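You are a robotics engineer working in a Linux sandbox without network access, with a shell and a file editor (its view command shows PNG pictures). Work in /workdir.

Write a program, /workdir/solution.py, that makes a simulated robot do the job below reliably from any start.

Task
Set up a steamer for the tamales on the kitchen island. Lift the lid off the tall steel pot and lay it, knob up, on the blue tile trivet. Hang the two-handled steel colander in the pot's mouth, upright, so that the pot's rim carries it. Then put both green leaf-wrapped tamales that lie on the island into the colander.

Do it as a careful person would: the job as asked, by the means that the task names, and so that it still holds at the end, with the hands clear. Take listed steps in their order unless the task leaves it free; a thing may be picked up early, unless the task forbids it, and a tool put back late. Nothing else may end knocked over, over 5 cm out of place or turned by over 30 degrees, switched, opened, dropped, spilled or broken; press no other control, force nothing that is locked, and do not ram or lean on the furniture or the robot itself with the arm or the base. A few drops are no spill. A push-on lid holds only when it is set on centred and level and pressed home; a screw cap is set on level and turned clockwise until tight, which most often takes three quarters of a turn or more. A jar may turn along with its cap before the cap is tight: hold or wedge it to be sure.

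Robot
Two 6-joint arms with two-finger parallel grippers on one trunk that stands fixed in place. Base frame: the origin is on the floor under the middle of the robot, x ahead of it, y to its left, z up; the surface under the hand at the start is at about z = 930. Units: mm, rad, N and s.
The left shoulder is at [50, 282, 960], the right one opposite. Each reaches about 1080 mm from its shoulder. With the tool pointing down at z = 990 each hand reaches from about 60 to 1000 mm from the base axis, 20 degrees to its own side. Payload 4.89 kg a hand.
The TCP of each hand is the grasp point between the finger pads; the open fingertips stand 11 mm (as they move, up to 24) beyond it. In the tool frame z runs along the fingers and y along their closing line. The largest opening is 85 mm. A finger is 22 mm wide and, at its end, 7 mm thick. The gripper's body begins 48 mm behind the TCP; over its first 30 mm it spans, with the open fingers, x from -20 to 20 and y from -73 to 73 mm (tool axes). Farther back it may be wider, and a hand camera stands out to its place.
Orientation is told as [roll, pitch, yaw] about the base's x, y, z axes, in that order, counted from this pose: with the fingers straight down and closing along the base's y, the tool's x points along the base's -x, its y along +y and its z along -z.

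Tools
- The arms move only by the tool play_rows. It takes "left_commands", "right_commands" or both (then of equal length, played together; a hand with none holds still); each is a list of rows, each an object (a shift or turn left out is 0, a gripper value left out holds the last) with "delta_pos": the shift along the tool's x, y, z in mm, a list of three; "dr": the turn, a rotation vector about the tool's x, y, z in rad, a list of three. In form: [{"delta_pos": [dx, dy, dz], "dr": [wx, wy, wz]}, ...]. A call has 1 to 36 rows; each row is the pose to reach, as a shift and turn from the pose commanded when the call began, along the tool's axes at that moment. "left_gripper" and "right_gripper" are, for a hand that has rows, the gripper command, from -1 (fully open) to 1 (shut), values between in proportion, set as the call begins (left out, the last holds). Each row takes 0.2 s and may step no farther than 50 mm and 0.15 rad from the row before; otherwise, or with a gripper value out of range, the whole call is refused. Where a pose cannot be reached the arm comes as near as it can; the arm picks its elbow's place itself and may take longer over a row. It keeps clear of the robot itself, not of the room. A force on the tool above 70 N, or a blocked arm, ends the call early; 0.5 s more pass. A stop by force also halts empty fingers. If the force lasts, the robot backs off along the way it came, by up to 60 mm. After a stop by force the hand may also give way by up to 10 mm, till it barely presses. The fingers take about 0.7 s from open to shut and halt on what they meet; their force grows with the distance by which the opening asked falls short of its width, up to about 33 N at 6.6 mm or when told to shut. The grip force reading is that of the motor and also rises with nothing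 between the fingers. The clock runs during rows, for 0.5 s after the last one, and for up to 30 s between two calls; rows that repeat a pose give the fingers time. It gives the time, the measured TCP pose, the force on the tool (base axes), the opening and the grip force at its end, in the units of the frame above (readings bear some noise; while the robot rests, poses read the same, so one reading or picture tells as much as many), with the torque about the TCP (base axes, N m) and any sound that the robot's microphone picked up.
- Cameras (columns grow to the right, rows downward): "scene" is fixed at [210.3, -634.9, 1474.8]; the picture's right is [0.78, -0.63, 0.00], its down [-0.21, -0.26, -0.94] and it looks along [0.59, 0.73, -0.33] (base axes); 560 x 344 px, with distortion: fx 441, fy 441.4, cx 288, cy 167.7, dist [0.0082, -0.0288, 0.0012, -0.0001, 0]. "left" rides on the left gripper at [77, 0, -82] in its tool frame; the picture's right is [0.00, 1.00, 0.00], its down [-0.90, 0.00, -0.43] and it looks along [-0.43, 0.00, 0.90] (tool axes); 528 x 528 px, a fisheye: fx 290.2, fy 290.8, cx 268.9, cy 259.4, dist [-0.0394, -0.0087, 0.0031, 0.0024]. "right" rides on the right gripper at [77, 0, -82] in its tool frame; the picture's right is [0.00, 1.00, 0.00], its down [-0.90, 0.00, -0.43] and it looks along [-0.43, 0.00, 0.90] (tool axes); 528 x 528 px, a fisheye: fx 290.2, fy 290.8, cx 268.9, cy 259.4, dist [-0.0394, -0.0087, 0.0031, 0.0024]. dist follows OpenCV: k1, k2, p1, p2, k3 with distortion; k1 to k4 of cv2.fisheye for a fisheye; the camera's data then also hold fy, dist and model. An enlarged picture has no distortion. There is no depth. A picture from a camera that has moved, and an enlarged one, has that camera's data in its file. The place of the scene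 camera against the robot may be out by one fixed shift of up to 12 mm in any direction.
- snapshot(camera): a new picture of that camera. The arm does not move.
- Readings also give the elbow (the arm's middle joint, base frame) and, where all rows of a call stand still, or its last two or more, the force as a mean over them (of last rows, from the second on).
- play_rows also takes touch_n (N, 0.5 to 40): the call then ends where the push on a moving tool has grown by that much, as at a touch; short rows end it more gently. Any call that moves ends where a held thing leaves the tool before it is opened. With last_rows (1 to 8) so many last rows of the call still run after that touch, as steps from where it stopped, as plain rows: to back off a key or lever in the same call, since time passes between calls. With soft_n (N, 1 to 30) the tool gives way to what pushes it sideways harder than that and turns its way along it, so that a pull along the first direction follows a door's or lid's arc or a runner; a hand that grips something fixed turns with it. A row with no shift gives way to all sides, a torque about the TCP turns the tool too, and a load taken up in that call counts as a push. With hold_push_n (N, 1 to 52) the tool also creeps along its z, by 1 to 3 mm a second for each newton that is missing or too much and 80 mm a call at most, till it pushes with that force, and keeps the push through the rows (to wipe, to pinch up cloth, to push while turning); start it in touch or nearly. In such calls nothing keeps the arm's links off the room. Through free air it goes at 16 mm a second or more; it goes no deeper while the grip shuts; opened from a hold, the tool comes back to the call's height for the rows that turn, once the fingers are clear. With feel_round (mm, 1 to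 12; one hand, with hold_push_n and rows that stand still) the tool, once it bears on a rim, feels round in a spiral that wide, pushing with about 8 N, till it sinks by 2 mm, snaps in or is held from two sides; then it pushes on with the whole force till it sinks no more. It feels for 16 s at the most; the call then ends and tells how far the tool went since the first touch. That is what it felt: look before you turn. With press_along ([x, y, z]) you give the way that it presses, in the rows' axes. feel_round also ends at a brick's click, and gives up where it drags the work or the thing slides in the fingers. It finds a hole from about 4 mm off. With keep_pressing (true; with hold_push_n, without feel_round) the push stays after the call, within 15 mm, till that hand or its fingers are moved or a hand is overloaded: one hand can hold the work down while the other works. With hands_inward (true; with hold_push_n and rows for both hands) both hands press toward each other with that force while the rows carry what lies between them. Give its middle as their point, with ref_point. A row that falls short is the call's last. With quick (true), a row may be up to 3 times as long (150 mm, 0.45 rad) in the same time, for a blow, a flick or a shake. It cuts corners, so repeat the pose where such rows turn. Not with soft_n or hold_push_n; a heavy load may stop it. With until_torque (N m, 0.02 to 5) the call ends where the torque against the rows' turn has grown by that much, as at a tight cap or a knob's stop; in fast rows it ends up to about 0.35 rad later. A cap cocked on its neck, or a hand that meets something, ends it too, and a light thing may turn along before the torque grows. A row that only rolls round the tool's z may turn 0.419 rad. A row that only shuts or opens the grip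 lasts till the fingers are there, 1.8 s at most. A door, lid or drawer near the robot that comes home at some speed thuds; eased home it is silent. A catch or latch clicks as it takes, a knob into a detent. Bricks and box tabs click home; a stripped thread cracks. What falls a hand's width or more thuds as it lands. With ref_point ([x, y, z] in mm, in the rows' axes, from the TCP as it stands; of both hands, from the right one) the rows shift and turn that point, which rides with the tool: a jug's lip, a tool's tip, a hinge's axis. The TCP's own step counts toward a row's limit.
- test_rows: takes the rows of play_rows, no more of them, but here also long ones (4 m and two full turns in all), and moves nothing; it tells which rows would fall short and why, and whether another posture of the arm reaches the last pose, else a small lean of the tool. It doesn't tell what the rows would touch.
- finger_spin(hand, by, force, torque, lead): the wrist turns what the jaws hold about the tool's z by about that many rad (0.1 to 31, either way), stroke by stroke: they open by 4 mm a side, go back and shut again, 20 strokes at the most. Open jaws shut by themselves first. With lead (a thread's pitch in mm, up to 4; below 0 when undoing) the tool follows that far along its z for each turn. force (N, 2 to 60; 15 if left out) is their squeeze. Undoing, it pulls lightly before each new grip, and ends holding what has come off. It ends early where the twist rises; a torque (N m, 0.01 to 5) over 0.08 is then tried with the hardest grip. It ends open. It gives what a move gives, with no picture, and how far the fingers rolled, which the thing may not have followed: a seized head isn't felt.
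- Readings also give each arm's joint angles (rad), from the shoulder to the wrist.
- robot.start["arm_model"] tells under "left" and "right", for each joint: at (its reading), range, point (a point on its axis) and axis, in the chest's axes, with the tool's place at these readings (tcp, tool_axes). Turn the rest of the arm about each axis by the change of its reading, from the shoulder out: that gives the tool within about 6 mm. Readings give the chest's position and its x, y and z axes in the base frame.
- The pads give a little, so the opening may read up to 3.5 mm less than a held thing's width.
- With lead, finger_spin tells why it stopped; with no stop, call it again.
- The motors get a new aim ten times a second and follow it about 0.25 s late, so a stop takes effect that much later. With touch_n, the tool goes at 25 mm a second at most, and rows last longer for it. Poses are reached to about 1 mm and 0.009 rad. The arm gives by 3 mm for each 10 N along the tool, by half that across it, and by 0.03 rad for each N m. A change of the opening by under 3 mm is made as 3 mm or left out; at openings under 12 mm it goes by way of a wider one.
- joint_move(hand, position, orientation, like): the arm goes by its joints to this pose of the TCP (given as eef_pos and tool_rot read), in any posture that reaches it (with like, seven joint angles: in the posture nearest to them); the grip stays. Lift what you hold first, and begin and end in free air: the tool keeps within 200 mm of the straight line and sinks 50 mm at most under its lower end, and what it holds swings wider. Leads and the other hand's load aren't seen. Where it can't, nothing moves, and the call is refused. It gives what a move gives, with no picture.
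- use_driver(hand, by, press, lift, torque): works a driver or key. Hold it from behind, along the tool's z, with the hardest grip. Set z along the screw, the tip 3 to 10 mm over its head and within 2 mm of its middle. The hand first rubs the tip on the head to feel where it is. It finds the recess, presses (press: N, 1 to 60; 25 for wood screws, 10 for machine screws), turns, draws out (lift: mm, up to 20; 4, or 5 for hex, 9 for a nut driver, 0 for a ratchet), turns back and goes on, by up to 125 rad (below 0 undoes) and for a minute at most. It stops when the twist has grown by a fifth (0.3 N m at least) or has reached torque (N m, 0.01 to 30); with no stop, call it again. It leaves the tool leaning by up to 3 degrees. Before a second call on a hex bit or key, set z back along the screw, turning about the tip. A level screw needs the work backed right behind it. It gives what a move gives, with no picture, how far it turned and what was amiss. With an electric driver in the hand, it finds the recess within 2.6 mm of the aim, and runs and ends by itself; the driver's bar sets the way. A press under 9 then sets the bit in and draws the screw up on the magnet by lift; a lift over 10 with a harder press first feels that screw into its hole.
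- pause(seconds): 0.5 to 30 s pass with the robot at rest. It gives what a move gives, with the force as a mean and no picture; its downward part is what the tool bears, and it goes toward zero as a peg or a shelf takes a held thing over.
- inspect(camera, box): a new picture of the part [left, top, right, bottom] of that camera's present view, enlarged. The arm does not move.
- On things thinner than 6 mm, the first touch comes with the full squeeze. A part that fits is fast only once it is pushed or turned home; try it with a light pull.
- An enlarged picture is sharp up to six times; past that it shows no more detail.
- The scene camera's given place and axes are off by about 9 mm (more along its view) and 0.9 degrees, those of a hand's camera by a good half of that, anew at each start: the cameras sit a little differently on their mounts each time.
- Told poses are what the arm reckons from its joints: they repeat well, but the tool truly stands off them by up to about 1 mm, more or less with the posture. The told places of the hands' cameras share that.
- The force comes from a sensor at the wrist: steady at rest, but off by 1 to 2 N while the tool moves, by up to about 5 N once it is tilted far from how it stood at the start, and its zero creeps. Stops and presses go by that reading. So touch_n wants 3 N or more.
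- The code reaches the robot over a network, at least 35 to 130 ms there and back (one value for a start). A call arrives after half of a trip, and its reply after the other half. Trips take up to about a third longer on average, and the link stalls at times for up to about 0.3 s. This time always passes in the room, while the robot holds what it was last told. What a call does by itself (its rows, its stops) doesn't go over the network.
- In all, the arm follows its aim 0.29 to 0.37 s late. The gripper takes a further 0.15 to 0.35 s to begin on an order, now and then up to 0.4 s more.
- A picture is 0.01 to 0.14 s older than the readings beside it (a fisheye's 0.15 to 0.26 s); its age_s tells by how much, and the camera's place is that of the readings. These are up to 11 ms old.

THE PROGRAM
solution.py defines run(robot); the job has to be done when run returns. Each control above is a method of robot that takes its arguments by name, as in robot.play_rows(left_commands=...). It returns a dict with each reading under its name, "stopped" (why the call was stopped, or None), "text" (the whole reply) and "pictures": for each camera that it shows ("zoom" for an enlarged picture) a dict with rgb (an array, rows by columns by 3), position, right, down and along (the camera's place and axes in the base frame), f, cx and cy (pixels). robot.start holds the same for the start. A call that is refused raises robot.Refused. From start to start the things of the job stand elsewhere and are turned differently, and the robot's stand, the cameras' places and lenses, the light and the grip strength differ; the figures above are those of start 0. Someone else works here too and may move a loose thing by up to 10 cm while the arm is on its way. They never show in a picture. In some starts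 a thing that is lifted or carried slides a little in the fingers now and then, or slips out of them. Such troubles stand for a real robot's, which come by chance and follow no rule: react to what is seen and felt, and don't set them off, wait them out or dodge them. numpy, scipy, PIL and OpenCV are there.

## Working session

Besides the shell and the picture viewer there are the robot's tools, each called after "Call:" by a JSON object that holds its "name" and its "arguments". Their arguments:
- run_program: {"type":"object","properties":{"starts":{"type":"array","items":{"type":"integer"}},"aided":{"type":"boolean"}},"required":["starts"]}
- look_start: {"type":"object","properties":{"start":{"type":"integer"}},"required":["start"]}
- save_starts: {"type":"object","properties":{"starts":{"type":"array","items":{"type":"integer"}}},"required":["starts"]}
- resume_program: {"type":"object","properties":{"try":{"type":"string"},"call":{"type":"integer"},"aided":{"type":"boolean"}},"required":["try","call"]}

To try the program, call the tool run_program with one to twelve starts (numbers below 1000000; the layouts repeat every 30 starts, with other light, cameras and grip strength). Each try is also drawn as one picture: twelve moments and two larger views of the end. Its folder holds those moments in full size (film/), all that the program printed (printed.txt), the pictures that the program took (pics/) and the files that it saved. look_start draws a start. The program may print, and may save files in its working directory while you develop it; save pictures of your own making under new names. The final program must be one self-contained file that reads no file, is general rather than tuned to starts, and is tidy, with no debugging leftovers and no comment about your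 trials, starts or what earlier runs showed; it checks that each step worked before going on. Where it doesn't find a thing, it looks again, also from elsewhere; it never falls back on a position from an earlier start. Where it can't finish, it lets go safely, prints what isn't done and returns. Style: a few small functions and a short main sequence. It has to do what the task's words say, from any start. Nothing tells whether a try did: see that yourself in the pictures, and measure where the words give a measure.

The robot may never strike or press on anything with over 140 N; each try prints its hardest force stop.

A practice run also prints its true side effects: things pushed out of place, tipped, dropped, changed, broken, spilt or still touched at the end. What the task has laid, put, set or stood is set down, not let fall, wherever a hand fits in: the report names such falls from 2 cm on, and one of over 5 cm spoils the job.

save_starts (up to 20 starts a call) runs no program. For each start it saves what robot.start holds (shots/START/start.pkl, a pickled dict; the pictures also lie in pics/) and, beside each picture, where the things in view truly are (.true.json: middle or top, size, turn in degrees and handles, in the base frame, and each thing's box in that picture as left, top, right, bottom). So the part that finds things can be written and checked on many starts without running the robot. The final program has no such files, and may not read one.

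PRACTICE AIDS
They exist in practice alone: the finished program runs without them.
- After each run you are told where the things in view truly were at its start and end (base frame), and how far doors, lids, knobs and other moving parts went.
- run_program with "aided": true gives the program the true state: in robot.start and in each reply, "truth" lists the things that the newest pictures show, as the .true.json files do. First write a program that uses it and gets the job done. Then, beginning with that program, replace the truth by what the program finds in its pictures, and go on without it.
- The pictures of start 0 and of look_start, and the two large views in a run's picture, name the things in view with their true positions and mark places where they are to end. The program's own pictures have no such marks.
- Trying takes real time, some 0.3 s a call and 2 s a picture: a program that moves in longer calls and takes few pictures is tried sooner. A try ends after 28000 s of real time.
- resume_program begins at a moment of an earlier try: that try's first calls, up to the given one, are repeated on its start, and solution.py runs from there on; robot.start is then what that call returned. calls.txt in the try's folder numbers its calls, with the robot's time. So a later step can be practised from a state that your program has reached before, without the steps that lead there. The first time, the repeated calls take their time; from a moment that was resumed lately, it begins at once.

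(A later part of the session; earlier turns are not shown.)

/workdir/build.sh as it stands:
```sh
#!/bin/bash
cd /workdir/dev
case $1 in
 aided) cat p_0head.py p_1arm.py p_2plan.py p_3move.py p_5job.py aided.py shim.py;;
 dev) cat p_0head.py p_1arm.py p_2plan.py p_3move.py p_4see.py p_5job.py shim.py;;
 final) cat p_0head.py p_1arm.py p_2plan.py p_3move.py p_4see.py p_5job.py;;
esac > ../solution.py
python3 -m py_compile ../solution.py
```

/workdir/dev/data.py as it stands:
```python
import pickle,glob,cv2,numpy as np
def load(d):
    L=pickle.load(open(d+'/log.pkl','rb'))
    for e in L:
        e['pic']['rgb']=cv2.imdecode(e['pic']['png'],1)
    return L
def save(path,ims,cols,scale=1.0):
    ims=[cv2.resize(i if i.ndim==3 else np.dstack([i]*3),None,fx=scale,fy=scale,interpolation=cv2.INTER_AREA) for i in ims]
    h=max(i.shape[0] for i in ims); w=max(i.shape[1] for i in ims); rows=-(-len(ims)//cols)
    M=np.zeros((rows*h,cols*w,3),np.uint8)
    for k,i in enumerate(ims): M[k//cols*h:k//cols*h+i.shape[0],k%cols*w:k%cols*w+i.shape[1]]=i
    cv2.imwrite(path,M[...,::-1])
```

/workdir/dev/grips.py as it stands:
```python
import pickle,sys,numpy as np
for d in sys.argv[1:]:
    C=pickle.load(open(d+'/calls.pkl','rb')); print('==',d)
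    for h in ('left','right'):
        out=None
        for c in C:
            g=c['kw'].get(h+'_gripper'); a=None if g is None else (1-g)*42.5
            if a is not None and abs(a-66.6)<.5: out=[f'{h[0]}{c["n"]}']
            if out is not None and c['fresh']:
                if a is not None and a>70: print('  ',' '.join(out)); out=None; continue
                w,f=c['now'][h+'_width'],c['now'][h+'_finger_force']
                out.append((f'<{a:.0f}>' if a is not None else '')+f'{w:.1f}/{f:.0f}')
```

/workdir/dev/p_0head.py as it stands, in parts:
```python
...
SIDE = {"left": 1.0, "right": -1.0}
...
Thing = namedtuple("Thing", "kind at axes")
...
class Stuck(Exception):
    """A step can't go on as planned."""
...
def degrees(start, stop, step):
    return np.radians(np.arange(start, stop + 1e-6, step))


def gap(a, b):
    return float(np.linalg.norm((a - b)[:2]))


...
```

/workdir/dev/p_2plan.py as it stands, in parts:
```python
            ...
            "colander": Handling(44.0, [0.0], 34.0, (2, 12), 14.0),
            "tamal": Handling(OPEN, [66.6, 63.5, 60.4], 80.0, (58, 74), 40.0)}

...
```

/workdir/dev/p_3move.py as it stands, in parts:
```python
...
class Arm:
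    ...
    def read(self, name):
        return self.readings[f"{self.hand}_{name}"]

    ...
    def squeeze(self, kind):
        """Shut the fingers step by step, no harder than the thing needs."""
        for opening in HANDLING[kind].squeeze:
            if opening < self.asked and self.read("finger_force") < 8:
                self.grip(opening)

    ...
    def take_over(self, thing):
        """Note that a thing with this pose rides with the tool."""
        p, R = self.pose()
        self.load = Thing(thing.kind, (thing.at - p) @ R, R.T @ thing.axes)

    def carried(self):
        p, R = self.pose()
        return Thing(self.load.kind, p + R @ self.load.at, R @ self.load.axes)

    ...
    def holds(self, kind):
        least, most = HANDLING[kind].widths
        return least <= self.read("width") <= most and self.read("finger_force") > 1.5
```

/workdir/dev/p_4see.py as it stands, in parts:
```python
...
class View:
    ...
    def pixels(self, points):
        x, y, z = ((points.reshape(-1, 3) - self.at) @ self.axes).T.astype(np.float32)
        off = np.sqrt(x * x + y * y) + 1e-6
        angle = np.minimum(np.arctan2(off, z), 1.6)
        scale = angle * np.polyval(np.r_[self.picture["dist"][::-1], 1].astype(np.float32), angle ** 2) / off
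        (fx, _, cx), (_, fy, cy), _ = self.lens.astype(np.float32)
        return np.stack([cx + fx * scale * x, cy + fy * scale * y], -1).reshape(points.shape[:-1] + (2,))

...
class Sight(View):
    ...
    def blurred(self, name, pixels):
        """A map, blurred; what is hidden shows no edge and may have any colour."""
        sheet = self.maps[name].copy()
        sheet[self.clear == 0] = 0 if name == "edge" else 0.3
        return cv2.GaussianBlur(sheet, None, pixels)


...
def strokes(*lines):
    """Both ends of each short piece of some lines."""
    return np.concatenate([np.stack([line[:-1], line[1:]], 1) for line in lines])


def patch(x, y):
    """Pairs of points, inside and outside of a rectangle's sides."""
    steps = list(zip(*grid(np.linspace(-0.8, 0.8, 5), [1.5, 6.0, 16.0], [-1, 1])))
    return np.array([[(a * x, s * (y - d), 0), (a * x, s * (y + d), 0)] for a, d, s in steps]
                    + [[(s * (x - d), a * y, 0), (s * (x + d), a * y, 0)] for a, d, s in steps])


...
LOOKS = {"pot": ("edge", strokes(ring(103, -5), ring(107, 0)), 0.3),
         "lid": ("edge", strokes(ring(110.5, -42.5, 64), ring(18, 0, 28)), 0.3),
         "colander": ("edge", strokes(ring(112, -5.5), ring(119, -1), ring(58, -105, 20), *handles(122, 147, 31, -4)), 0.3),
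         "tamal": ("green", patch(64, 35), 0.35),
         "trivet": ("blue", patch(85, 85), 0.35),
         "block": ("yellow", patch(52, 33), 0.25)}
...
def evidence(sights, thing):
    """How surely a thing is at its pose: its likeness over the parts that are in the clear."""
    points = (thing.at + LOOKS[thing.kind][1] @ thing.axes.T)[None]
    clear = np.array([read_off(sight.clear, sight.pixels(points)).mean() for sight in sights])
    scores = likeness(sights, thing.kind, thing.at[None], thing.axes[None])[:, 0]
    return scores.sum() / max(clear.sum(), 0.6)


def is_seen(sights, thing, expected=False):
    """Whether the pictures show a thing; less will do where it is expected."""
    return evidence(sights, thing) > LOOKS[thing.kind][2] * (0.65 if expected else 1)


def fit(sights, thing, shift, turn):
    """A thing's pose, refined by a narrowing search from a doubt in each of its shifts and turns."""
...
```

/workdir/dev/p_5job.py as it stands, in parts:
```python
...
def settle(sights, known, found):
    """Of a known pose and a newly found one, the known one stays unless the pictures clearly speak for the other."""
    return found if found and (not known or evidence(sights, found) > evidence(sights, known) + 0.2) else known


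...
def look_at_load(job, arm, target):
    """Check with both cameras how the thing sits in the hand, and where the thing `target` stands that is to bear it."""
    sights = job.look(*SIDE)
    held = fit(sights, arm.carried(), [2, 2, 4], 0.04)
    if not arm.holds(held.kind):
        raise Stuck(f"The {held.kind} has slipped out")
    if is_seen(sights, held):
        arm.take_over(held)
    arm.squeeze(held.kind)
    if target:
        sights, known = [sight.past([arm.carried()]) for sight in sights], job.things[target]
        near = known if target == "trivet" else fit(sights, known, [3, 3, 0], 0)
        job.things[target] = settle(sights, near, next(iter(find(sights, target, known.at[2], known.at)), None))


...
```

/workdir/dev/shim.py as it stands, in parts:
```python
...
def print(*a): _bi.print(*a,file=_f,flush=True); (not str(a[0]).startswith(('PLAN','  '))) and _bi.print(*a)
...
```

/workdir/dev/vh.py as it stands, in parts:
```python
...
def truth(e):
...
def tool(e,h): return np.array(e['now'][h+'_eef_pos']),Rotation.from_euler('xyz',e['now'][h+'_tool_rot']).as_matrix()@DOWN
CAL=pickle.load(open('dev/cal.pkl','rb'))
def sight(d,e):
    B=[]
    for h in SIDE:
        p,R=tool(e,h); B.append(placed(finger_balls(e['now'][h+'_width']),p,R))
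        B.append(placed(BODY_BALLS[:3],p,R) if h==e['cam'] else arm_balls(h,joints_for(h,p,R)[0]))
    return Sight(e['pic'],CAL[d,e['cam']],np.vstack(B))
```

Call:
{"name": "resume_program", "arguments": {"try": "013_start5", "call": 105}}

```text
start 5: the program ran to its end; ended at 333 s after 91 calls; force stops 0; side effects: none; picture: runs/014_start5/film.png
truly, at the start (base frame, mm): stock pot lid middle [778.0, 0.0, 1123.0], turned -1.0 degrees; tile trivet middle [837.0, 351.0, 934.0], turned -122.0 degrees; colander middle [480.0, 20.0, 992.0], turned 90.0 degrees; stock pot middle [778.0, 0.0, 1016.0], turned -1.0 degrees; leaf-wrapped tamal middle [485.0, -302.0, 944.0], turned -72.0 degrees; leaf-wrapped tamal middle [710.0, -251.0, 944.0], turned -17.0 degrees
truly, at the end (base frame, mm): stock pot lid middle [833.0, 352.0, 965.0], turned 37.0 degrees; tile trivet middle [837.0, 351.0, 934.0], turned -122.0 degrees; colander middle [777.0, 1.0, 1087.0], turned 109.0 degrees; stock pot middle [778.0, 0.0, 1016.0], turned -1.0 degrees; leaf-wrapped tamal middle [775.0, -2.0, 1079.0], turned -43.0 degrees; leaf-wrapped tamal middle [710.0, -251.0, 944.0], turned -17.0 degrees
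85 66.6 1 1.5s 67.1/0.0 2.5s 67.1/0.0 3.6s 67.1/0.0
85 66.6 2 1.5s 67.1/0.1 2.6s 67.1/0.1 3.6s 67.1/0.1
85 66.6 3 1.9s 67.1/0.1 3.0s 67.1/0.0 4.0s 67.1/0.0
85 66.6 4 1.9s 67.1/0.0 2.9s 67.1/0.1 3.9s 67.1/0.1
85 66.6 5 2.1s 67.1/0.0 3.1s 67.1/0.1 4.2s 67.1/0.0
85 66.6 6 2.3s 67.1/0.1 3.4s 67.1/0.0 4.4s 67.1/0.0
72.8 69.7 1 1.6s 69.8/0.1 2.6s 69.8/0.0 3.7s 69.8/0.1
72.8 69.7 2 1.1s 69.8/0.1 2.2s 69.8/0.1 3.2s 69.8/0.1
72.8 69.7 3 1.3s 69.8/0.2 2.4s 69.8/0.1 3.4s 69.8/0.1
72.8 69.7 4 1.5s 69.8/0.0 2.5s 69.8/0.0 3.5s 69.8/0.1
72.8 69.7 5 1.7s 69.8/0.1 2.7s 69.8/0.1 3.8s 69.8/0.0
72.8 69.7 6 1.9s 69.8/0.0 2.9s 69.8/0.0 4.0s 69.8/0.0
85 73 1 1.3s 73.3/0.0 2.4s 73.3/0.0 3.4s 73.3/0.1
85 73 2 1.5s 73.3/0.0 2.5s 73.3/0.1 3.5s 73.3/0.0
85 73 3 1.7s 73.3/0.0 2.7s 73.3/0.0 3.8s 73.3/0.1
85 73 4 1.9s 73.3/0.1 3.0s 73.3/0.2 4.0s 73.3/0.0
85 73 5 2.1s 73.3/0.0 3.1s 73.3/0.0 4.1s 73.3/0.0
85 73 6 2.5s 73.3/0.1 3.5s 73.3/0.0 4.6s 73.3/0.1
```

```bash
cd /workdir && cat > solution.py <<'E'
def run(robot):
    h='right'
    def call(op,n):
        rows=[{"delta_pos":[0,0,0]} for k in range(n)]
        kw={} if op is None else {h+'_gripper':1-2*op/85}
        t0=robot.pause(seconds=.5)['clock']
        r=robot.play_rows(**{h+'_commands':rows},**kw); r2=robot.pause(seconds=.5)
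        return f"<{op}> {r['clock']-t0:.1f}s {r[h+'_width']}/{r[h+'_finger_force']:.0f}"+(' STOP' if r['stopped'] else '')+f" {r2[h+'_width']}/{r2[h+'_finger_force']:.0f}"
    for seq in [(72.8,69.7,66.6,63.5)]*4+[(72.8,66.6,63.5)]*3+[(66.6,63.5)]*4:
        print(' | '.join(call(op,1) for op in seq)); call(85,1)
E
```

```text
(no output)
```

Call:
{"name": "resume_program", "arguments": {"try": "013_start5", "call": 105}}

```text
start 5: the program ran to its end; ended at 349 s after 132 calls; force stops 0; side effects: tamal broken; picture: runs/015_start5/film.png
truly, at the start (base frame, mm): stock pot lid middle [778.0, 0.0, 1123.0], turned -1.0 degrees; tile trivet middle [837.0, 351.0, 934.0], turned -122.0 degrees; colander middle [480.0, 20.0, 992.0], turned 90.0 degrees; stock pot middle [778.0, 0.0, 1016.0], turned -1.0 degrees; leaf-wrapped tamal middle [485.0, -302.0, 944.0], turned -72.0 degrees; leaf-wrapped tamal middle [710.0, -251.0, 944.0], turned -17.0 degrees
truly, at the end (base frame, mm): stock pot lid middle [833.0, 352.0, 965.0], turned 37.0 degrees; tile trivet middle [837.0, 351.0, 934.0], turned -122.0 degrees; colander middle [777.0, 1.0, 1087.0], turned 109.0 degrees; stock pot middle [778.0, 0.0, 1016.0], turned -1.0 degrees; leaf-wrapped tamal middle [775.0, -2.0, 1079.0], turned -43.0 degrees; leaf-wrapped tamal middle [711.0, -251.0, 944.0], turned -16.0 degrees
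<72.8> 1.3s 73.3/0 73.3/0 | <69.7> 1.5s 70.6/0 69.8/0 | <66.6> 1.1s 67.1/4 67.1/4 | <63.5> 1.1s 65.5/8 65.5/8
<72.8> 1.3s 73.3/0 73.3/0 | <69.7> 1.5s 70.6/0 70.6/0 | <66.6> 1.8s 67.1/0 STOP 67.1/0 | <63.5> 1.6s 62.8/3 63.2/4
<72.8> 1.3s 72.9/0 72.9/0 | <69.7> 1.6s 69.8/0 69.8/0 | <66.6> 1.5s 66.7/0 66.7/0 | <63.5> 1.6s 73.7/0 64.0/2
<72.8> 1.3s 73.3/0 73.3/0 | <69.7> 1.6s 70.6/0 70.6/0 | <66.6> 1.5s 67.1/0 67.1/0 | <63.5> 1.6s 64.0/2 64.0/2
<72.8> 1.3s 73.3/0 73.3/0 | <66.6> 1.3s 67.1/0 67.1/0 | <63.5> 1.5s 64.0/2 64.0/2
<72.8> 1.3s 73.3/0 73.3/0 | <66.6> 1.3s 67.1/0 67.1/0 | <63.5> 1.5s 64.0/1 64.0/2
<72.8> 1.3s 73.3/0 73.3/0 | <66.6> 1.3s 67.1/0 67.1/0 | <63.5> 1.6s 64.0/2 64.0/2
<66.6> 1.3s 67.1/0 67.1/0 | <63.5> 1.6s 64.0/2 64.0/1
<66.6> 1.5s 67.1/0 67.1/0 | <63.5> 1.6s 64.0/2 64.0/2
<66.6> 1.3s 67.1/0 67.1/0 | <63.5> 1.5s 64.0/2 64.0/2
<66.6> 1.3s 67.1/0 67.1/0 | <63.5> 1.6s 64.0/2 64.0/2
```

```bash
cd /workdir && sed -i 's/for seq in .*/for seq in [(63.5,)]*12+[(62.5,)]*8+[(61,)]*6:/; s/print(. | .\.join(call(op,1) for op in seq)); call(85,1)/print(" | ".join(call(op,4) for op in seq),end=" || "); call(85,1)/' solution.py && tail -2 solution.py; python3 - <<'E'
import pickle,glob
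for d in sorted(glob.glob('/workdir/runs/00[89]*')+glob.glob('/workdir/runs/010*')):
    C=pickle.load(open(d+'/calls.pkl','rb')); out=[]
    for i,c in enumerate(C):
        for h in('left','right'):
            g=c['kw'].get(h+'_gripper')
            if g is not None and 55<(1-g)*42.5<70 and abs((1-g)*42.5-62)>.01:
                out.append(f"<{(1-g)*42.5:.1f}>{c['now'][h+'_width']}/{c['now'][h+'_finger_force']:.0f}"+('STOP' if c['stopped'] else '')+f">{C[i+1]['now'][h+'_width']}/{C[i+1]['now'][h+'_finger_force']:.0f}")
    print(d[-11:],' '.join(out))
E
```

```text
    for seq in [(63.5,)]*12+[(62.5,)]*8+[(61,)]*6:
        print(" | ".join(call(op,4) for op in seq),end=" || "); call(85,1)
/008_start0 <64.0>66.0/8>66.0/9 <64.0>66.0/8>66.0/8 <64.0>66.0/8>66.0/8
/008_start1 <64.0>65.5/8>65.5/9 <64.0>66.0/8>66.0/8 <64.0>69.2/19>69.2/20 <64.0>66.0/8>66.0/8
/008_start2 <64.0>65.9/7>65.9/7 <64.0>68.8/16>68.8/15
/008_start3 <64.0>65.9/8>65.9/8 <64.0>66.6/8>65.9/8
/008_start4 <64.0>66.4/6>66.4/6 <64.0>66.4/5>66.4/6 <64.0>66.4/6>66.4/6
/008_start5 <64.0>65.9/6>65.9/7 <64.0>65.9/7>65.9/6 <64.0>65.9/6>65.9/7 <64.0>65.9/6>65.9/6
/008_start6 <64.0>66.4/6>66.4/7 <64.0>66.4/6>66.4/6
/008_start7 <64.0>66.0/8>66.0/8 <64.0>67.7/11>67.3/12 <64.0>68.3/15>68.0/14 <64.0>67.7/14>67.7/14 <64.0>69.3/16>68.6/15 <64.0>70.0/17>69.6/17
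/008_start8 <64.0>66.4/6>66.4/6 <64.0>68.5/14>68.5/14 <64.0>65.9/5>65.9/5
/008_start9 <64.0>66.5/6>66.5/5 <64.0>66.5/6>66.5/6 <64.0>66.5/5>66.5/6
009_start10 <67.0>68.3/2>68.3/2 <63.8>66.3/5>66.3/5 <67.0>70.3/8>70.3/8 <67.0>68.3/2>68.3/2 <63.8>66.7/5>66.7/5
009_start11 <67.0>68.0/3>68.0/3 <63.8>65.5/10>65.5/10 <67.0>68.4/3>68.4/3 <63.8>65.9/10>65.9/9
009_start12 <67.0>76.9/0STOP>67.3/3 <63.8>66.0/6>66.0/6 <67.0>68.6/4>68.6/5
009_start13 <67.0>68.2/2>68.2/2 <63.8>66.1/7>66.1/7 <67.0>67.9/2>67.9/3 <63.8>66.1/7>66.1/7
009_start14 <67.0>69.1/7>69.1/7 <67.0>67.7/2>67.7/3 <63.8>65.5/8>65.5/7
009_start15 <67.0>68.4/3>68.4/3 <63.8>66.3/9>66.3/9 <67.0>68.1/2>68.1/2 <63.8>65.5/7>65.5/8
009_start16 <67.0>68.4/2>68.4/2 <63.8>66.3/6>66.3/6 <67.0>68.1/3>68.1/3 <63.8>66.3/6>66.3/6
009_start17 <67.0>68.1/3>68.1/2 <63.8>65.5/10>65.5/10 <67.0>68.1/3>68.1/3 <63.8>65.5/10>65.5/9
009_start18 <67.0>68.0/3>68.0/3 <63.8>66.0/8>66.5/8 <67.0>69.2/5>69.2/5 <63.8>66.8/12>66.8/12 <67.0>68.0/3>68.0/4 <63.8>66.0/8>66.0/9
/009_start7 <67.0>68.0/3>68.0/3 <63.8>66.0/8>66.0/9 <67.0>68.6/6>68.6/6 <67.0>69.3/6>69.3/5 <67.0>70.0/10>70.0/11 <67.0>68.0/2>68.0/2 <63.8>66.0/8>66.0/8
010_start10 <59.5>64.7/11>64.7/11
010_start13 <61.5>65.1/11>65.1/11
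010_start17 <60.5>63.6/16>63.6/16
010_start18 <58.5>62.7/18>62.7/18
```

Call:
{"name": "resume_program", "arguments": {"try": "013_start5", "call": 105}}

```text
start 5: the program ran to its end; ended at 391 s after 156 calls; force stops 0; side effects: none; picture: runs/016_start5/film.png
truly, at the start (base frame, mm): stock pot lid middle [778.0, 0.0, 1123.0], turned -1.0 degrees; tile trivet middle [837.0, 351.0, 934.0], turned -122.0 degrees; colander middle [480.0, 20.0, 992.0], turned 90.0 degrees; stock pot middle [778.0, 0.0, 1016.0], turned -1.0 degrees; leaf-wrapped tamal middle [485.0, -302.0, 944.0], turned -72.0 degrees; leaf-wrapped tamal middle [710.0, -251.0, 944.0], turned -17.0 degrees
truly, at the end (base frame, mm): stock pot lid middle [833.0, 352.0, 965.0], turned 37.0 degrees; tile trivet middle [837.0, 351.0, 934.0], turned -122.0 degrees; colander middle [777.0, 1.0, 1087.0], turned 109.0 degrees; stock pot middle [778.0, 0.0, 1016.0], turned -1.0 degrees; leaf-wrapped tamal middle [775.0, -2.0, 1079.0], turned -43.0 degrees; leaf-wrapped tamal middle [717.0, -253.0, 944.0], turned -16.0 degrees
<63.5> 2.1s 65.9/7 65.9/7 || <63.5> 1.9s 65.5/7 65.5/7 || <63.5> 2.1s 65.5/8 65.5/8 || <63.5> 1.9s 65.5/8 65.5/8 || <63.5> 1.9s 65.5/8 65.5/8 || <63.5> 1.9s 65.5/8 65.5/8 || <63.5> 2.3s 65.5/8 65.5/8 || <63.5> 1.9s 65.5/9 65.5/7 || <63.5> 1.9s 65.5/8 65.5/8 || <63.5> 2.1s 65.5/8 65.5/8 || <63.5> 2.1s 65.5/8 65.5/7 || <63.5> 1.9s 65.5/7 65.5/7 || <62.5> 1.9s 64.7/10 64.7/10 || <62.5> 2.1s 64.7/10 64.7/10 || <62.5> 1.9s 64.7/9 64.7/10 || <62.5> 1.9s 64.7/9 64.7/10 || <62.5> 2.1s 64.7/9 64.7/10 || <62.5> 2.1s 64.7/10 64.7/10 || <62.5> 2.1s 64.7/10 64.7/10 || <62.5> 2.1s 64.7/9 64.7/10 || <61> 2.2s 64.0/11 64.0/11 || <61> 2.1s 63.6/11 63.6/10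 || <61> 2.7s 63.6/11 63.6/10 || <61> 1.9s 63.6/10 63.6/10 || <61> 2.1s 63.6/9 63.6/9 || <61> 1.9s 63.6/10 63.6/10 ||
```

```bash
cd /workdir && sed -i 's/for seq in .*/for seq in [(64.5,)]*6+[(65,)]*6+[(65.5,)]*6+[(66,)]*6+[(66.5,)]*6+[(67,)]*3:/' solution.py && tail -2 solution.py
```

```text
    for seq in [(64.5,)]*6+[(65,)]*6+[(65.5,)]*6+[(66,)]*6+[(66.5,)]*6+[(67,)]*3:
        print(" | ".join(call(op,4) for op in seq),end=" || "); call(85,1)
```

Call:
{"name": "resume_program", "arguments": {"try": "013_start5", "call": 105}}

```text
start 5: the program ran to its end; ended at 443 s after 198 calls; force stops 0; side effects: tamal broken; picture: runs/017_start5/film.png
truly, at the start (base frame, mm): stock pot lid middle [778.0, 0.0, 1123.0], turned -1.0 degrees; tile trivet middle [837.0, 351.0, 934.0], turned -122.0 degrees; colander middle [480.0, 20.0, 992.0], turned 90.0 degrees; stock pot middle [778.0, 0.0, 1016.0], turned -1.0 degrees; leaf-wrapped tamal middle [485.0, -302.0, 944.0], turned -72.0 degrees; leaf-wrapped tamal middle [710.0, -251.0, 944.0], turned -17.0 degrees
truly, at the end (base frame, mm): stock pot lid middle [833.0, 352.0, 965.0], turned 37.0 degrees; tile trivet middle [837.0, 351.0, 934.0], turned -122.0 degrees; colander middle [777.0, 1.0, 1087.0], turned 109.0 degrees; stock pot middle [778.0, 0.0, 1016.0], turned -1.0 degrees; leaf-wrapped tamal middle [775.0, -2.0, 1079.0], turned -43.0 degrees; leaf-wrapped tamal middle [715.0, -252.0, 944.0], turned -16.0 degrees
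<64.5> 2.8s 65.9/6 65.9/6 || <64.5> 2.1s 66.3/6 66.3/5 || <64.5> 2.1s 65.9/6 65.9/6 || <64.5> 1.9s 66.3/6 66.3/5 || <64.5> 1.9s 65.9/6 65.9/7 || <64.5> 2.4s 66.3/5 66.3/5 || <65> 1.9s 66.7/5 66.7/4 || <65> 1.9s 66.7/5 66.7/5 || <65> 2.1s 66.7/5 66.7/5 || <65> 2.1s 66.7/4 66.7/5 || <65> 1.9s 66.7/5 66.7/5 || <65> 1.9s 66.7/5 66.7/5 || <65.5> 2.1s 66.7/5 66.7/5 || <65.5> 1.9s 66.7/5 66.7/5 || <65.5> 1.9s 66.7/4 66.7/5 || <65.5> 2.1s 66.7/5 66.7/5 || <65.5> 2.1s 66.7/5 66.7/5 || <65.5> 1.9s 66.7/4 66.7/5 || <66> 1.9s 67.1/4 67.1/4 || <66> 2.1s 67.1/3 67.1/4 || <66> 1.9s 67.1/4 67.1/3 || <66> 2.0s 67.1/4 67.1/4 || <66> 1.9s 67.1/4 67.1/4 || <66> 1.9s 67.1/4 67.1/4 || <66.5> 2.0s 67.1/0 STOP 67.1/0 || <66.5> 1.9s 67.1/0 67.1/0 || <66.5> 2.1s 67.1/0 67.1/0 || <66.5> 1.8s 67.1/0 67.1/0 || <66.5> 2.1s 67.1/0 67.1/0 || <66.5> 1.9s 67.1/0 67.1/0 || <67> 1.9s 67.1/0 67.1/0 || <67> 2.1s 67.1/0 67.1/0 || <67> 2.0s 67.1/0 67.1/0 ||
```

```bash
cd /workdir && sed -i 's/for seq in .*/for seq in [(64,)]*2+[(63,)]*2+[(62,)]*2+[(61,)]*2+[(60,)]*2+[(64,)]*1:/' solution.py && tail -2 solution.py; sed -n 116,119p runs/013_start2/calls.txt; python3 - <<'E'
import pickle
for d in ('008_start1',):
    C=pickle.load(open(f'/workdir/runs/{d}/calls.pkl','rb'))
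    for c in C:
        for h in('left','right'):
            g=c['kw'].get(h+'_gripper')
            if g is not None and abs((1-g)*42.5-64)<.1: print(d,c['n'],h,c['now'][h+'_width'],c['now'][h+'_finger_force'],c['now'][h+'_tool_rot'])
E
```

```text
    for seq in [(64,)]*2+[(63,)]*2+[(62,)]*2+[(61,)]*2+[(60,)]*2+[(64,)]*1:
        print(" | ".join(call(op,4) for op in seq),end=" || "); call(85,1)
116 220.2 s pause
117 220.3 s snapshot
118 223.5 s play_rows
119 224.4 s play_rows
008_start1 49 right 65.5 8.4 [-0.007, 0.346, -1.361]
008_start1 67 left 66.0 7.5 [0.0, 0.245, 2.262]
008_start1 86 right 69.2 19.2 [-0.002, 0.452, 3.103]
008_start1 105 left 66.0 7.6 [-0.005, 0.456, 2.243]
```

Call:
{"name": "resume_program", "arguments": {"try": "013_start2", "call": 117}}

```text
start 2: the program ran to its end; ended at 310 s after 66 calls; force stops 0; side effects: none; picture: runs/018_start2/film.png
truly, at the start (base frame, mm): stock pot lid middle [878.0, -12.0, 1123.0], turned 108.0 degrees; tile trivet middle [806.0, 311.0, 934.0], turned 115.0 degrees; colander middle [516.0, 24.0, 992.0], turned 13.0 degrees; stock pot middle [878.0, -12.0, 1016.0], turned 108.0 degrees; leaf-wrapped tamal middle [546.0, -298.0, 944.0], turned 100.0 degrees; leaf-wrapped tamal middle [788.0, -363.0, 944.0], turned -5.0 degrees; block of cheese middle [530.0, 294.0, 950.0]
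truly, at the end (base frame, mm): stock pot lid middle [803.0, 308.0, 965.0], turned 80.0 degrees; tile trivet middle [806.0, 311.0, 934.0], turned 115.0 degrees; colander middle [877.0, -13.0, 1087.0], turned 73.0 degrees; stock pot middle [878.0, -12.0, 1016.0], turned 109.0 degrees; leaf-wrapped tamal middle [877.0, -18.0, 1079.0], turned 151.0 degrees; leaf-wrapped tamal middle [793.0, -363.0, 944.0], turned 3.0 degrees
<64> 2.6s 68.8/16 68.8/16 || <64> 2.1s 68.4/15 68.4/15 || <63> 2.8s 67.6/15 67.6/16 || <63> 2.1s 67.3/15 67.3/16 || <62> 2.5s 66.9/15 66.9/15 || <62> 2.7s 65.9/16 65.9/14 || <61> 2.7s 65.2/15 65.2/14 || <61> 2.7s 64.8/13 64.8/13 || <60> 2.1s 63.6/14 63.6/14 || <60> 1.9s 63.6/13 63.6/12 || <64> 1.9s 65.9/5 65.9/4 ||
```

```bash
cd /workdir && python3 - <<'E'
def sub(f,a,b):
    s=open('dev/'+f).read(); assert s.count(a)==1,(f,a,s.count(a)); open('dev/'+f,'w').write(s.replace(a,b))
sub('p_2plan.py','[66.6, 63.5, 60.4]','[63.5, 60.4]')
sub('p_3move.py','self.read("finger_force") < 8','self.read("finger_force") < 5')
E
sed -i 's/abs(a-66.6)<.5/abs(a-63.5)<.1/' dev/grips.py
./build.sh dev; grep -hE "LOAD|INSIDE|PLAN" runs/013*/trace.txt | cut -c1-150 | awk '/PLAN/{printf "%s %s %s %s | ",$1,$3,$4,$5;next}/INSIDE/{print "    INSIDE",$3;next}{print}'
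```

```text
[16] lid left 8.9 |   [31] LOAD lid[956, 464, 1040] t1 e[0, -1, 5] -> trivet[956, 465, 938] t0 e[-3, 0, 0]
[41] colander left 4.8 |   [56] LOAD colander[935, 114, 1260] t0 e[-1, -2, 1] -> pot[934, 118, 1102] t0 e[-1, 1, 0]
[66] tamal left 5.4 |   [85] LOAD tamal[908, 135, 1171] t8 e[1, -2, 0] -> colander[936, 120, 1148] t2 e[3, 3, -1]
    INSIDE True
[97] tamal right -20.1 | [97] tamal right 10.6 | [108] tamal right -20.9 | [108] tamal right 9.0 |   [125] LOAD tamal[597, 4, 991] t4 e[-1, 2, -5]
[135] tamal left 8.2 |   [152] LOAD tamal[905, 139, 1188] t6 e[0, 0, -3] -> colander[936, 113, 1151] t3 e[1, -1, 1]
    INSIDE True
[16] lid left 6.8 |   [31] LOAD lid[845, 360, 1036] t0 e[-1, -1, 0] -> trivet[848, 361, 938] t0 e[-2, -4, 0]
[41] colander left -5.1 |   [56] LOAD colander[980, 80, 1261] t13 e[0, 0, 2] -> pot[1005, 83, 1102] t0 e[0, 1, 0]
[66] tamal left -24.9 |     INSIDE False
[81] tamal left -21.8 |   [100] LOAD tamal[969, 94, 1175] t8 e[5, 1, -12] -> colander[1004, 80, 1149] t3 e[1, -1, 0]
    INSIDE True
[112] tamal left -7.6 |   [133] LOAD tamal[964, 85, 1187] t14 e[2, 1, -2] -> colander[1003, 82, 1151] t1 e[-1, 0, 1]
    INSIDE True
[16] lid left 8.4 |   [31] LOAD lid[802, 307, 1036] t2 e[0, 0, 1] -> trivet[803, 309, 938] t0 e[-3, -2, 0]
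[41] colander right 6.7 | [52] colander left 6.1 |   [68] LOAD colander[878, -8, 1259] t1 e[-2, 3, -2] -> pot[877, -11, 1102] t0 e[-1, 1, 0]
[79] tamal left 6.3 |   [98] LOAD tamal[848, 5, 1181] t12 e[1, 2, -5] -> colander[877, -15, 1149] t3 e[-1, -4, 0]
    INSIDE True
[110] tamal right 1.5 |   [127] LOAD tamal[844, -37, 1175] t9 e[-2, -2, -11] -> colander[881, -14, 1150] t3 e[1, -3, 1]
    INSIDE True
[16] lid right -3.9 |   [31] LOAD lid[673, 236, 1033] t3 e[-1, 0, 2] -> trivet[675, 237, 938] t0 e[-2, -2, 0]
[41] colander left -4.8 |   [56] LOAD colander[941, 15, 1258] t13 e[1, 1, -1] -> pot[966, 14, 1102] t0 e[1, -1, 0]
[66] tamal left -16.9 | [66] tamal right 10.7 |   [85] LOAD tamal[578, -37, 984] t2 e[1, 1, -3]
[95] tamal left -8.7 |     INSIDE False
[108] tamal right -21.7 | [108] tamal right 9.2 |   [127] LOAD tamal[533, -155, 986] t2 e[-3, 2, -4]
[137] tamal left -9.0 |   [156] LOAD tamal[921, 40, 1178] t6 e[3, 0, -11] -> colander[964, 15, 1151] t2 e[0, 0, 1]
    INSIDE True
[168] tamal left -1.9 |   [187] LOAD tamal[938, 36, 1171] t3 e[3, -1, -8] -> colander[967, 18, 1146] t2 e[4, 3, -3]
    INSIDE True
[16] lid left 9.0 |   [32] LOAD lid[832, 352, 1036] t5 e[1, 0, 6] -> trivet[834, 352, 938] t0 e[-3, 1, 0]
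[43] colander right 7.0 |   [58] LOAD colander[779, -2, 1260] t1 e[1, 2, 3] -> pot[777, 2, 1102] t0 e[-1, 2, 0]
[68] tamal left 11.3 |   [85] LOAD tamal[782, -1, 1188] t8 e[0, 1, -1] -> colander[776, -1, 1152] t1 e[0, -1, 2]
    INSIDE True
[97] tamal right 10.7 |   [118] LOAD tamal[777, 0, 1174] t1 e[-2, 1, -4] -> colander[777, 0, 1153] t2 e[-1, 0, 4]
    INSIDE True
[16] lid left 9.0 |   [31] LOAD lid[920, 404, 1042] t0 e[0, 2, 6] -> trivet[917, 405, 938] t0 e[-1, 3, 0]
[41] colander left 6.9 |   [56] LOAD colander[803, 100, 1260] t2 e[2, 2, 2] -> pot[799, 104, 1102] t0 e[0, 4, 0]
[66] tamal left 11.1 |   [86] LOAD tamal[799, 101, 1183] t5 e[0, 4, -4] -> colander[797, 100, 1153] t1 e[0, 0, 3]
    INSIDE True
[98] tamal right -2.6 | [98] tamal right 3.6 |   [117] LOAD tamal[558, -41, 979] t9 e[-2, 1, 2]
[127] tamal left 10.9 |   [146] LOAD tamal[801, 98, 1185] t8 e[0, 2, -1] -> colander[798, 100, 1151] t1 e[1, 0, 1]
    INSIDE True
```

```bash
cd /workdir && cat >> dev/vh.py <<'E'
import re
def newruns(*pats):
    D=sorted(d for p in pats for d in glob.glob('runs/'+p) if os.path.exists(d+'/trace.txt'))
    for d in D:
        c=re.findall(r'CAL \[(.*?)\] \[(.*?)\]',open(d+'/trace.txt').read())
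        for h,(a,b) in zip(SIDE,c): CAL[d,h]=np.r_[np.array(a.split(),float),np.radians(np.array(b.split(),float))]
    return D
def draw(s,things,im=None):
    im=s.picture['rgb'].copy() if im is None else im
    for t,c in things:
        for u,v in s.pixels(t.at+LOOKS[t.kind][1].mean(1)@t.axes.T): cv2.circle(im,(round(u),round(v)),1,c,-1)
    return im
E
cat > dev/v12.py <<'E'
exec(open('dev/vh.py').read())
D=[]
for d in newruns('012*','013*'):
    L=load(d); g=None
    for k,e in enumerate(L):
        if e['tag']=='at tamal':
            p,R=tool(e,e['cam']); t=min((t for t in truth(e).values() if t.kind=='tamal'),key=lambda t:gap(t.at,p)); g=(e['cam'],(t.at-p)@R,R.T@t.axes,sight(d,e),t)
        if e['tag']=='load tamal' and e['cam']==g[0]:
            p,R=tool(e,g[0]); t=min((t for t in truth(e).values() if t.kind=='tamal'),key=lambda t:np.linalg.norm(t.at-p))
            o=L[k+1] if e['cam']=='left' else L[k-1]
            D.append((d[5:],e['n'],[sight(d,e),sight(d,o)],Thing('tamal',p+R@g[1],R@g[2]),t.at,g[3],g[4]))
pickle.dump([(a,b,[(s.picture,) for s in S]) for a,b,S,*_ in D],open('/tmp/x.pkl','wb'))
ims=[]
for name,n,S,nom,true,s0,t0 in D:
    a=fit([s0],t0,[2,2,4],.04); f=fit(S,nom,[2,2,4],.04); f1=fit(S[:1],nom,[2,2,4],.04)
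    print(name,n,'nominal',(nom.at-true).round(),'at-fit',(a.at-t0.at).round(),'both',(f.at-true).round(),'own',(f1.at-true).round(),f'ev nom {evidence(S,nom):.2f} fit {evidence(S,f):.2f} true {evidence(S,nom._replace(at=true)):.2f}')
    if (f.at-true)[2]<-7: ims+=[draw(S[0],[(f,(255,0,0)),(nom._replace(at=true),(0,255,255))])[100:480,120:420],(255*np.dstack([S[0].blurred('green',.5)]*3)).astype(np.uint8)[100:480,120:420]]
save('/tmp/m.png',ims[:8],4,1)
E
python3 dev/v12.py
```

```text
012_start45 83 nominal [-2.  3. 10.] at-fit [-2.  0. -1.] both [-5.  1. -1.] own [-2. -0. -6.] ev nom 0.31 fit 0.58 true 0.44
012_start8 99 nominal [-1.  0.  1.] at-fit [ -1.   4. -14.] both [  1.   0. -12.] own [ -0.   2. -16.] ev nom 0.46 fit 0.69 true 0.46
012_start8 128 nominal [2. 1. 1.] at-fit [-0. -1.  1.] both [-1.  1. -3.] own [-2. -1. -7.] ev nom 0.69 fit 0.83 true 0.72
012_start8 155 nominal [-0.  0.  1.] at-fit [-1.  2. -9.] both [-1.  3. -8.] own [ -2.   0. -15.] ev nom 0.45 fit 0.67 true 0.47
013_start0 81 nominal [ 0. -0. 14.] at-fit [ 0. -1.  2.] both [ 1. -2.  1.] own [ 2. -1. -4.] ev nom 0.31 fit 0.60 true 0.47
013_start0 125 nominal [ 1. -2.  0.] at-fit [ 3.  1. -6.] both [-1.  2. -5.] own [-2.  3. -7.] ev nom 0.71 fit 0.83 true 0.77
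013_start0 150 nominal [1. 4. 2.] at-fit [ 0. -0.  0.] both [ 0.  0. -3.] own [-1.  1. -6.] ev nom 0.53 fit 0.69 true 0.56
013_start12 98 nominal [-1.  1.  1.] at-fit [ 1. -2. -1.] both [  5.   1. -12.] own [  5.   0. -11.] ev nom 0.42 fit 0.64 true 0.43
013_start12 131 nominal [-1.  1. -0.] at-fit [ 1.  0. -3.] both [ 2.  1. -3.] own [ 3. -1. -9.] ev nom 0.49 fit 0.66 true 0.47
013_start2 96 nominal [-1. -2.  1.] at-fit [1. 1. 3.] both [ 2. -1. -3.] own [-1.  2. -2.] ev nom 0.52 fit 0.64 true 0.53
013_start2 127 nominal [-3. -0.  3.] at-fit [ 2. -2. -2.] both [ -3.  -2. -13.] own [ -3.  -1. -15.] ev nom 0.33 fit 0.62 true 0.43
013_start45 83 nominal [-1. -1.  6.] at-fit [ 0.  3. -1.] both [-0.  1. -4.] own [ 0.  1. -3.] ev nom 0.60 fit 0.78 true 0.74
013_start45 127 nominal [ 1. -3.  5.] at-fit [ 1.  3. -5.] both [-2.  3. -3.] own [-1.  2. -7.] ev nom 0.52 fit 0.81 true 0.70
013_start45 154 nominal [-0. -1.  4.] at-fit [ 1. -0. -6.] both [  3.  -0. -11.] own [  2.  -1. -14.] ev nom 0.50 fit 0.70 true 0.56
013_start45 185 nominal [-1.  1.  9.] at-fit [ 3. -3. -3.] both [ 2. -1. -7.] own [ 1. -3. -6.] ev nom 0.35 fit 0.67 true 0.54
013_start5 83 nominal [-0. -0.  1.] at-fit [0. 0. 3.] both [ 0.  0. -1.] own [-2.  1. -5.] ev nom 0.62 fit 0.71 true 0.62
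013_start5 118 nominal [-1. -0. 13.] at-fit [-1. -0. -0.] both [-3. -0. -2.] own [-4. -3. -4.] ev nom 0.20 fit 0.54 true 0.42
013_start7 84 nominal [0. 1. 2.] at-fit [1. 1. 5.] both [-0.  4. -4.] own [-0.  5. -2.] ev nom 0.57 fit 0.68 true 0.55
013_start7 117 nominal [ 4. -3. 17.] at-fit [1. 1. 5.] both [-1.  1.  5.] own [-1.  1.  7.] ev nom 0.37 fit 0.63 true 0.50
013_start7 144 nominal [-1. -1.  1.] at-fit [1. 2. 4.] both [-0.  2. -1.] own [-2.  3. -5.] ev nom 0.47 fit 0.59 true 0.46
```

View /tmp/m.png

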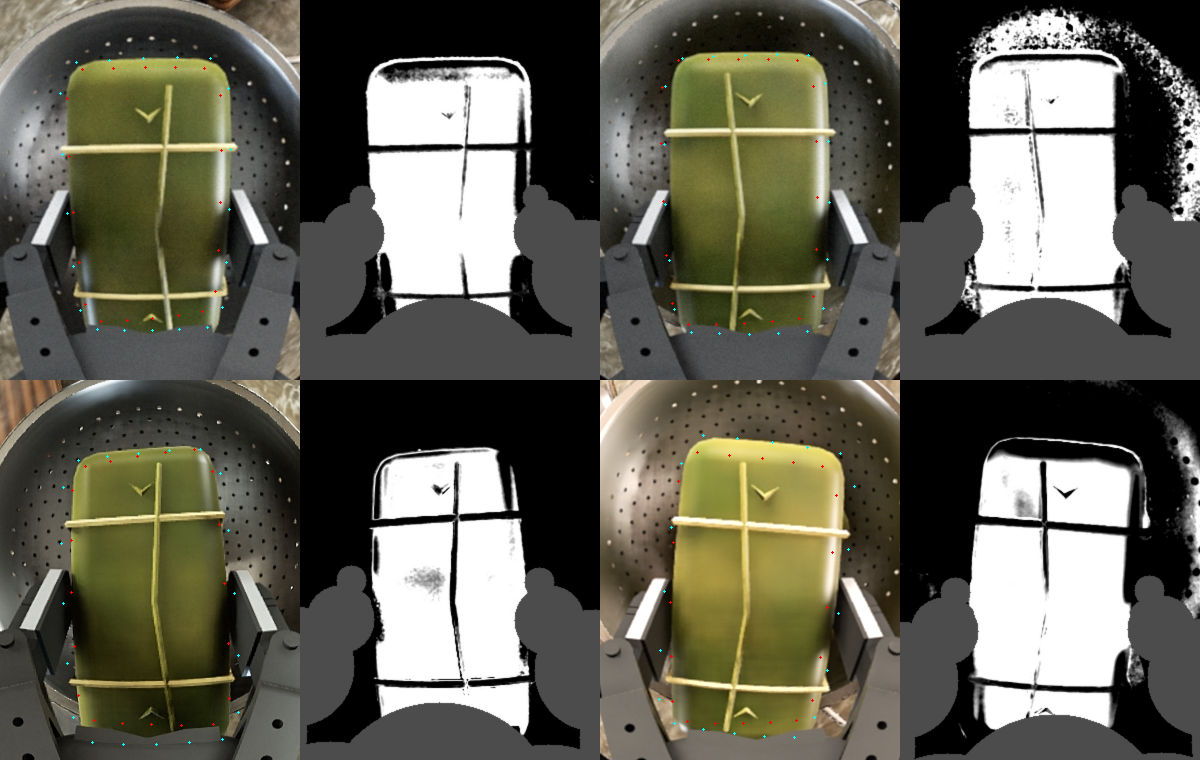

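```bash
cd /workdir && python3 - <<'E'
s=open('dev/v12.py').read()
s=s[:s.index('pickle.dump')]+'''
def outline(x,y,r,z,n=48):
    a=np.linspace(0,2*np.pi,n+1); c,s=np.cos(a),np.sin(a)
    return np.c_[x*np.sign(c)*np.abs(c)**r,y*np.sign(s)*np.abs(s)**r,z+0*a]
def line(a,b,n): return np.linspace(a,b,n+1)
def box(x,y,z): return [line((-x+12,s*y,z),(x-12,s*y,z),12) for s in(-1,1)]+[line((s*x,-y+12,z),(s*x,y-12,z),6) for s in(-1,1)]
ties=[line((s*31,-30,15),(s*31,30,15),8) for s in(-1,1)]
P={'box0':strokes(*box(65,35,0)),'box5':strokes(*box(64,35,5)),'box5+ties':strokes(*box(64,35,5),*ties),'box8+ties':strokes(*box(64,34.5,8),*ties)}
E={k:[] for k in P}; E0={k:[] for k in P}
for name,n,S,nom,true,s0,t0 in D:
    out=[]
    for k,pat in P.items():
        LOOKS['leaf']=('edge',pat,.3)
        f=fit(S,nom._replace(kind='leaf'),[3,3,6],.05); a=fit([s0],t0._replace(kind='leaf'),[3,3,0],[0,0,.04])
        E[k].append(f.at-true); E0[k].append(a.at-t0.at); out.append(f'{(f.at-true).round()} {evidence(S,f):.2f}')
    print(name,n,(nom.at-true).round(),' | '.join(out))
for k in P: print(k,np.mean(E[k],0),np.std(E[k],0),np.abs(E[k]).max(0),'at',np.abs(E0[k]).max(0))
'''
open('dev/v13.py','w').write(s)
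E
python3 dev/v13.py
```

```text
012_start45 83 [-2.  3. 10.] [-1. -3.  1.] 0.55 | [ 2. -4. -4.] 0.53 | [ 2. -3. -4.] 0.51 | [ 1. -4. -5.] 0.48
012_start8 99 [-1.  0.  1.] [ -5.  -4. -14.] 0.46 | [ -6.  -1. -17.] 0.44 | [ -5.   0. -15.] 0.39 | [ -5.   0. -20.] 0.41
012_start8 128 [2. 1. 1.] [-2. -1. -6.] 0.44 | [-2.  1. -6.] 0.46 | [-2.  3. -4.] 0.48 | [-3.  4. -4.] 0.53
012_start8 155 [-0.  0.  1.] [ 3.  1. -5.] 0.54 | [ 2.  0. -8.] 0.48 | [-2.  1. -3.] 0.48 | [-2.  1. -5.] 0.47
013_start0 81 [ 0. -0. 14.] [ 3. -2. -6.] 0.40 | [-1. -2. -4.] 0.42 | [ -3.   1. -10.] 0.52 | [-2. -2. -6.] 0.49
013_start0 125 [ 1. -2.  0.] [-1.  1. -5.] 0.37 | [-1.  3. -8.] 0.36 | [ 2.  3. -5.] 0.48 | [ 3.  1. -8.] 0.48
013_start0 150 [1. 4. 2.] [ 3. -2. -8.] 0.57 | [  4.  -2. -13.] 0.53 | [ -3.   1. -10.] 0.52 | [-0.  2.  3.] 0.47
013_start12 98 [-1.  1.  1.] [-3.  7.  9.] 0.57 | [-3.  7.  4.] 0.56 | [ 0.  3. -3.] 0.47 | [-0.  3. -5.] 0.49
013_start12 131 [-1.  1. -0.] [-4. -4.  4.] 0.44 | [-1.  1. -2.] 0.42 | [-1.  1. -3.] 0.47 | [-1.  0. -5.] 0.46
013_start2 96 [-1. -2.  1.] [  7.  -1. -19.] 0.44 | [  4.  -1. -10.] 0.45 | [-3. -5. -4.] 0.46 | [ -6.  -7. -10.] 0.45
013_start2 127 [-3. -0.  3.] [  5.   1. -11.] 0.56 | [  4.   1. -15.] 0.56 | [-1.  2. -5.] 0.38 | [-1.  2. -7.] 0.38
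013_start45 83 [-1. -1.  6.] [-3. -2. -7.] 0.36 | [ -1.   4. -20.] 0.37 | [ 4. -3. -5.] 0.46 | [ 5. -2. -6.] 0.48
013_start45 127 [ 1. -3.  5.] [-5. -2. -1.] 0.39 | [-5. -1. -5.] 0.38 | [ 0.  1. -5.] 0.45 | [-1. -2. -9.] 0.45
013_start45 154 [-0. -1.  4.] [ 1. -8.  1.] 0.39 | [-6.  0. 10.] 0.35 | [-1. -4. -6.] 0.41 | [-1. -3. -8.] 0.45
013_start45 185 [-1.  1.  9.] [ 2. -3. -3.] 0.44 | [ 2. -2. -7.] 0.45 | [ 2.  1. -6.] 0.46 | [ 0. -2. -8.] 0.43
013_start5 83 [-0. -0.  1.] [-1. -0.  2.] 0.47 | [ 0.  0. -2.] 0.46 | [-0.  1. -2.] 0.51 | [-2. -2. -1.] 0.51
013_start5 118 [-1. -0. 13.] [-1.  5.  4.] 0.39 | [-3. -4. 14.] 0.45 | [-1.  5. -1.] 0.37 | [-2. -4. 11.] 0.36
013_start7 84 [0. 1. 2.] [ -1.   1. -10.] 0.39 | [ 1.  1. -4.] 0.40 | [-3. -0.  0.] 0.43 | [-1.  0. -4.] 0.43
013_start7 117 [ 4. -3. 17.] [2. 4. 6.] 0.52 | [2. 5. 1.] 0.49 | [ 5.  2. -0.] 0.47 | [ 4.  3. -1.] 0.48
013_start7 144 [-1. -1.  1.] [-0. -1.  0.] 0.42 | [ 1. -0. -5.] 0.40 | [-2. -1. -1.] 0.41 | [-3. -1. -2.] 0.43
box0 [-0.1  -0.64 -3.36] [3.2  3.25 6.8 ] [ 7.23  7.74 18.76] at [4.74 4.36 0.  ]
box5 [-0.39  0.27 -5.12] [3.02 2.64 8.11] [ 5.96  6.53 19.7 ] at [2.49 3.96 0.  ]
box5+ties [-0.6   0.4  -4.61] [2.37 2.45 3.47] [ 5.06  5.3  14.56] at [2.07 3.36 0.  ]
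box8+ties [-0.89 -0.61 -4.96] [2.55 2.79 5.71] [ 6.47  7.29 20.03] at [2.81 3.34 0.  ]
```

```bash
cd /workdir && python3 - <<'E'
s=open('dev/v12.py').read()
s=s[:s.index('pickle.dump')]+'''
def variant(close,x,y):
    LOOKS['tamal']=('green',patch(x,y),.35); E=[];E0=[];ev=[]
    for name,n,S,nom,true,s0,t0 in D:
        T=[]
        for s in S+[s0]:
            s=copy(s); s.maps=dict(s.maps); k=int(close*290/np.linalg.norm((true if len(T)<2 else t0.at)-s.at))|1
            s.maps['green']=cv2.morphologyEx(s.maps['green'],cv2.MORPH_CLOSE,np.ones((k,k))); T.append(s)
        f=fit(T[:2],nom,[2,2,4],.04); a=fit(T[2:],t0,[3,3,0],[0,0,.04]); E.append(f.at-true); E0.append(np.r_[(a.at-t0.at)[:2],np.degrees(yaw(a)-yaw(t0))]); ev.append(evidence(T[:2],f))
    print(close,x,y,'mean',np.mean(E,0),'std',np.std(E,0),'z',np.min(E,0)[2].round(),np.max(E,0)[2].round(),'at',np.abs(E0).max(0),np.std(E0,0),np.min(ev))
for a in [(0,64,35),(0,63,33.5),(6,64,35),(10,64,35),(10,64,34),(14,64,35)]: variant(*a)
'''
open('dev/v13.py','w').write(s)
E
python3 dev/v13.py
```

```text
0 64 35 mean [-0.09  0.66 -4.43] std [2.26 1.48 4.64] z -13.0 5.0 at [3.26 4.72 4.23] [1.3  1.79 1.21] 0.5419502946349676
0 63 33.5 mean [-0.69  0.94 -3.74] std [1.99 1.58 4.81] z -12.0 7.0 at [2.93 5.18 3.39] [1.41 2.77 1.43] 0.5801751148171471
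6 64 35 mean [ 0.73 -0.04 -4.28] std [1.94 1.85 4.42] z -12.0 5.0 at [3.6  2.83 3.26] [1.21 1.41 0.96] 0.492581306389334
10 64 35 mean [ 0.66 -0.17 -3.96] std [1.97 2.   4.41] z -12.0 5.0 at [4.17 3.99 2.75] [1.26 1.63 0.95] 0.5062480733570724
10 64 34 mean [ 0.71  0.17 -3.62] std [1.99 1.82 4.19] z -10.0 7.0 at [5.22 4.84 2.41] [1.47 2.06 1.11] 0.524826519935837
14 64 35 mean [ 0.53 -0.12 -3.55] std [1.71 2.05 3.72] z -11.0 5.0 at [4.17 3.98 2.08] [1.32 1.69 0.72] 0.5023512137960636
```

```bash
cd /workdir && python3 - <<'E'
def sub(f,a,b):
    s=open('dev/'+f).read(); assert s.count(a)==1,(f,a,s.count(a)); open('dev/'+f,'w').write(s.replace(a,b))
sub('p_5job.py','''    held = fit(sights, arm.carried(), [2, 2, 4], 0.04)
    if not arm.holds(held.kind):
        raise Stuck(f"The {held.kind} has slipped out")
    if is_seen(sights, held):
        arm.take_over(held)
    arm.squeeze(held.kind)
''','''    held = arm.carried()
    if not arm.holds(held.kind):
        raise Stuck(f"The {held.kind} has slipped out")
    arm.take_over(settle(sights, held, fit(sights, held, [2, 2, 4], 0.04)))
    arm.squeeze(held.kind)
''')
sub('p_5job.py','evidence(sights, known) + 0.2)','evidence(sights, known) + 0.23)')
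E
./build.sh dev
```

```text
(no output)
```

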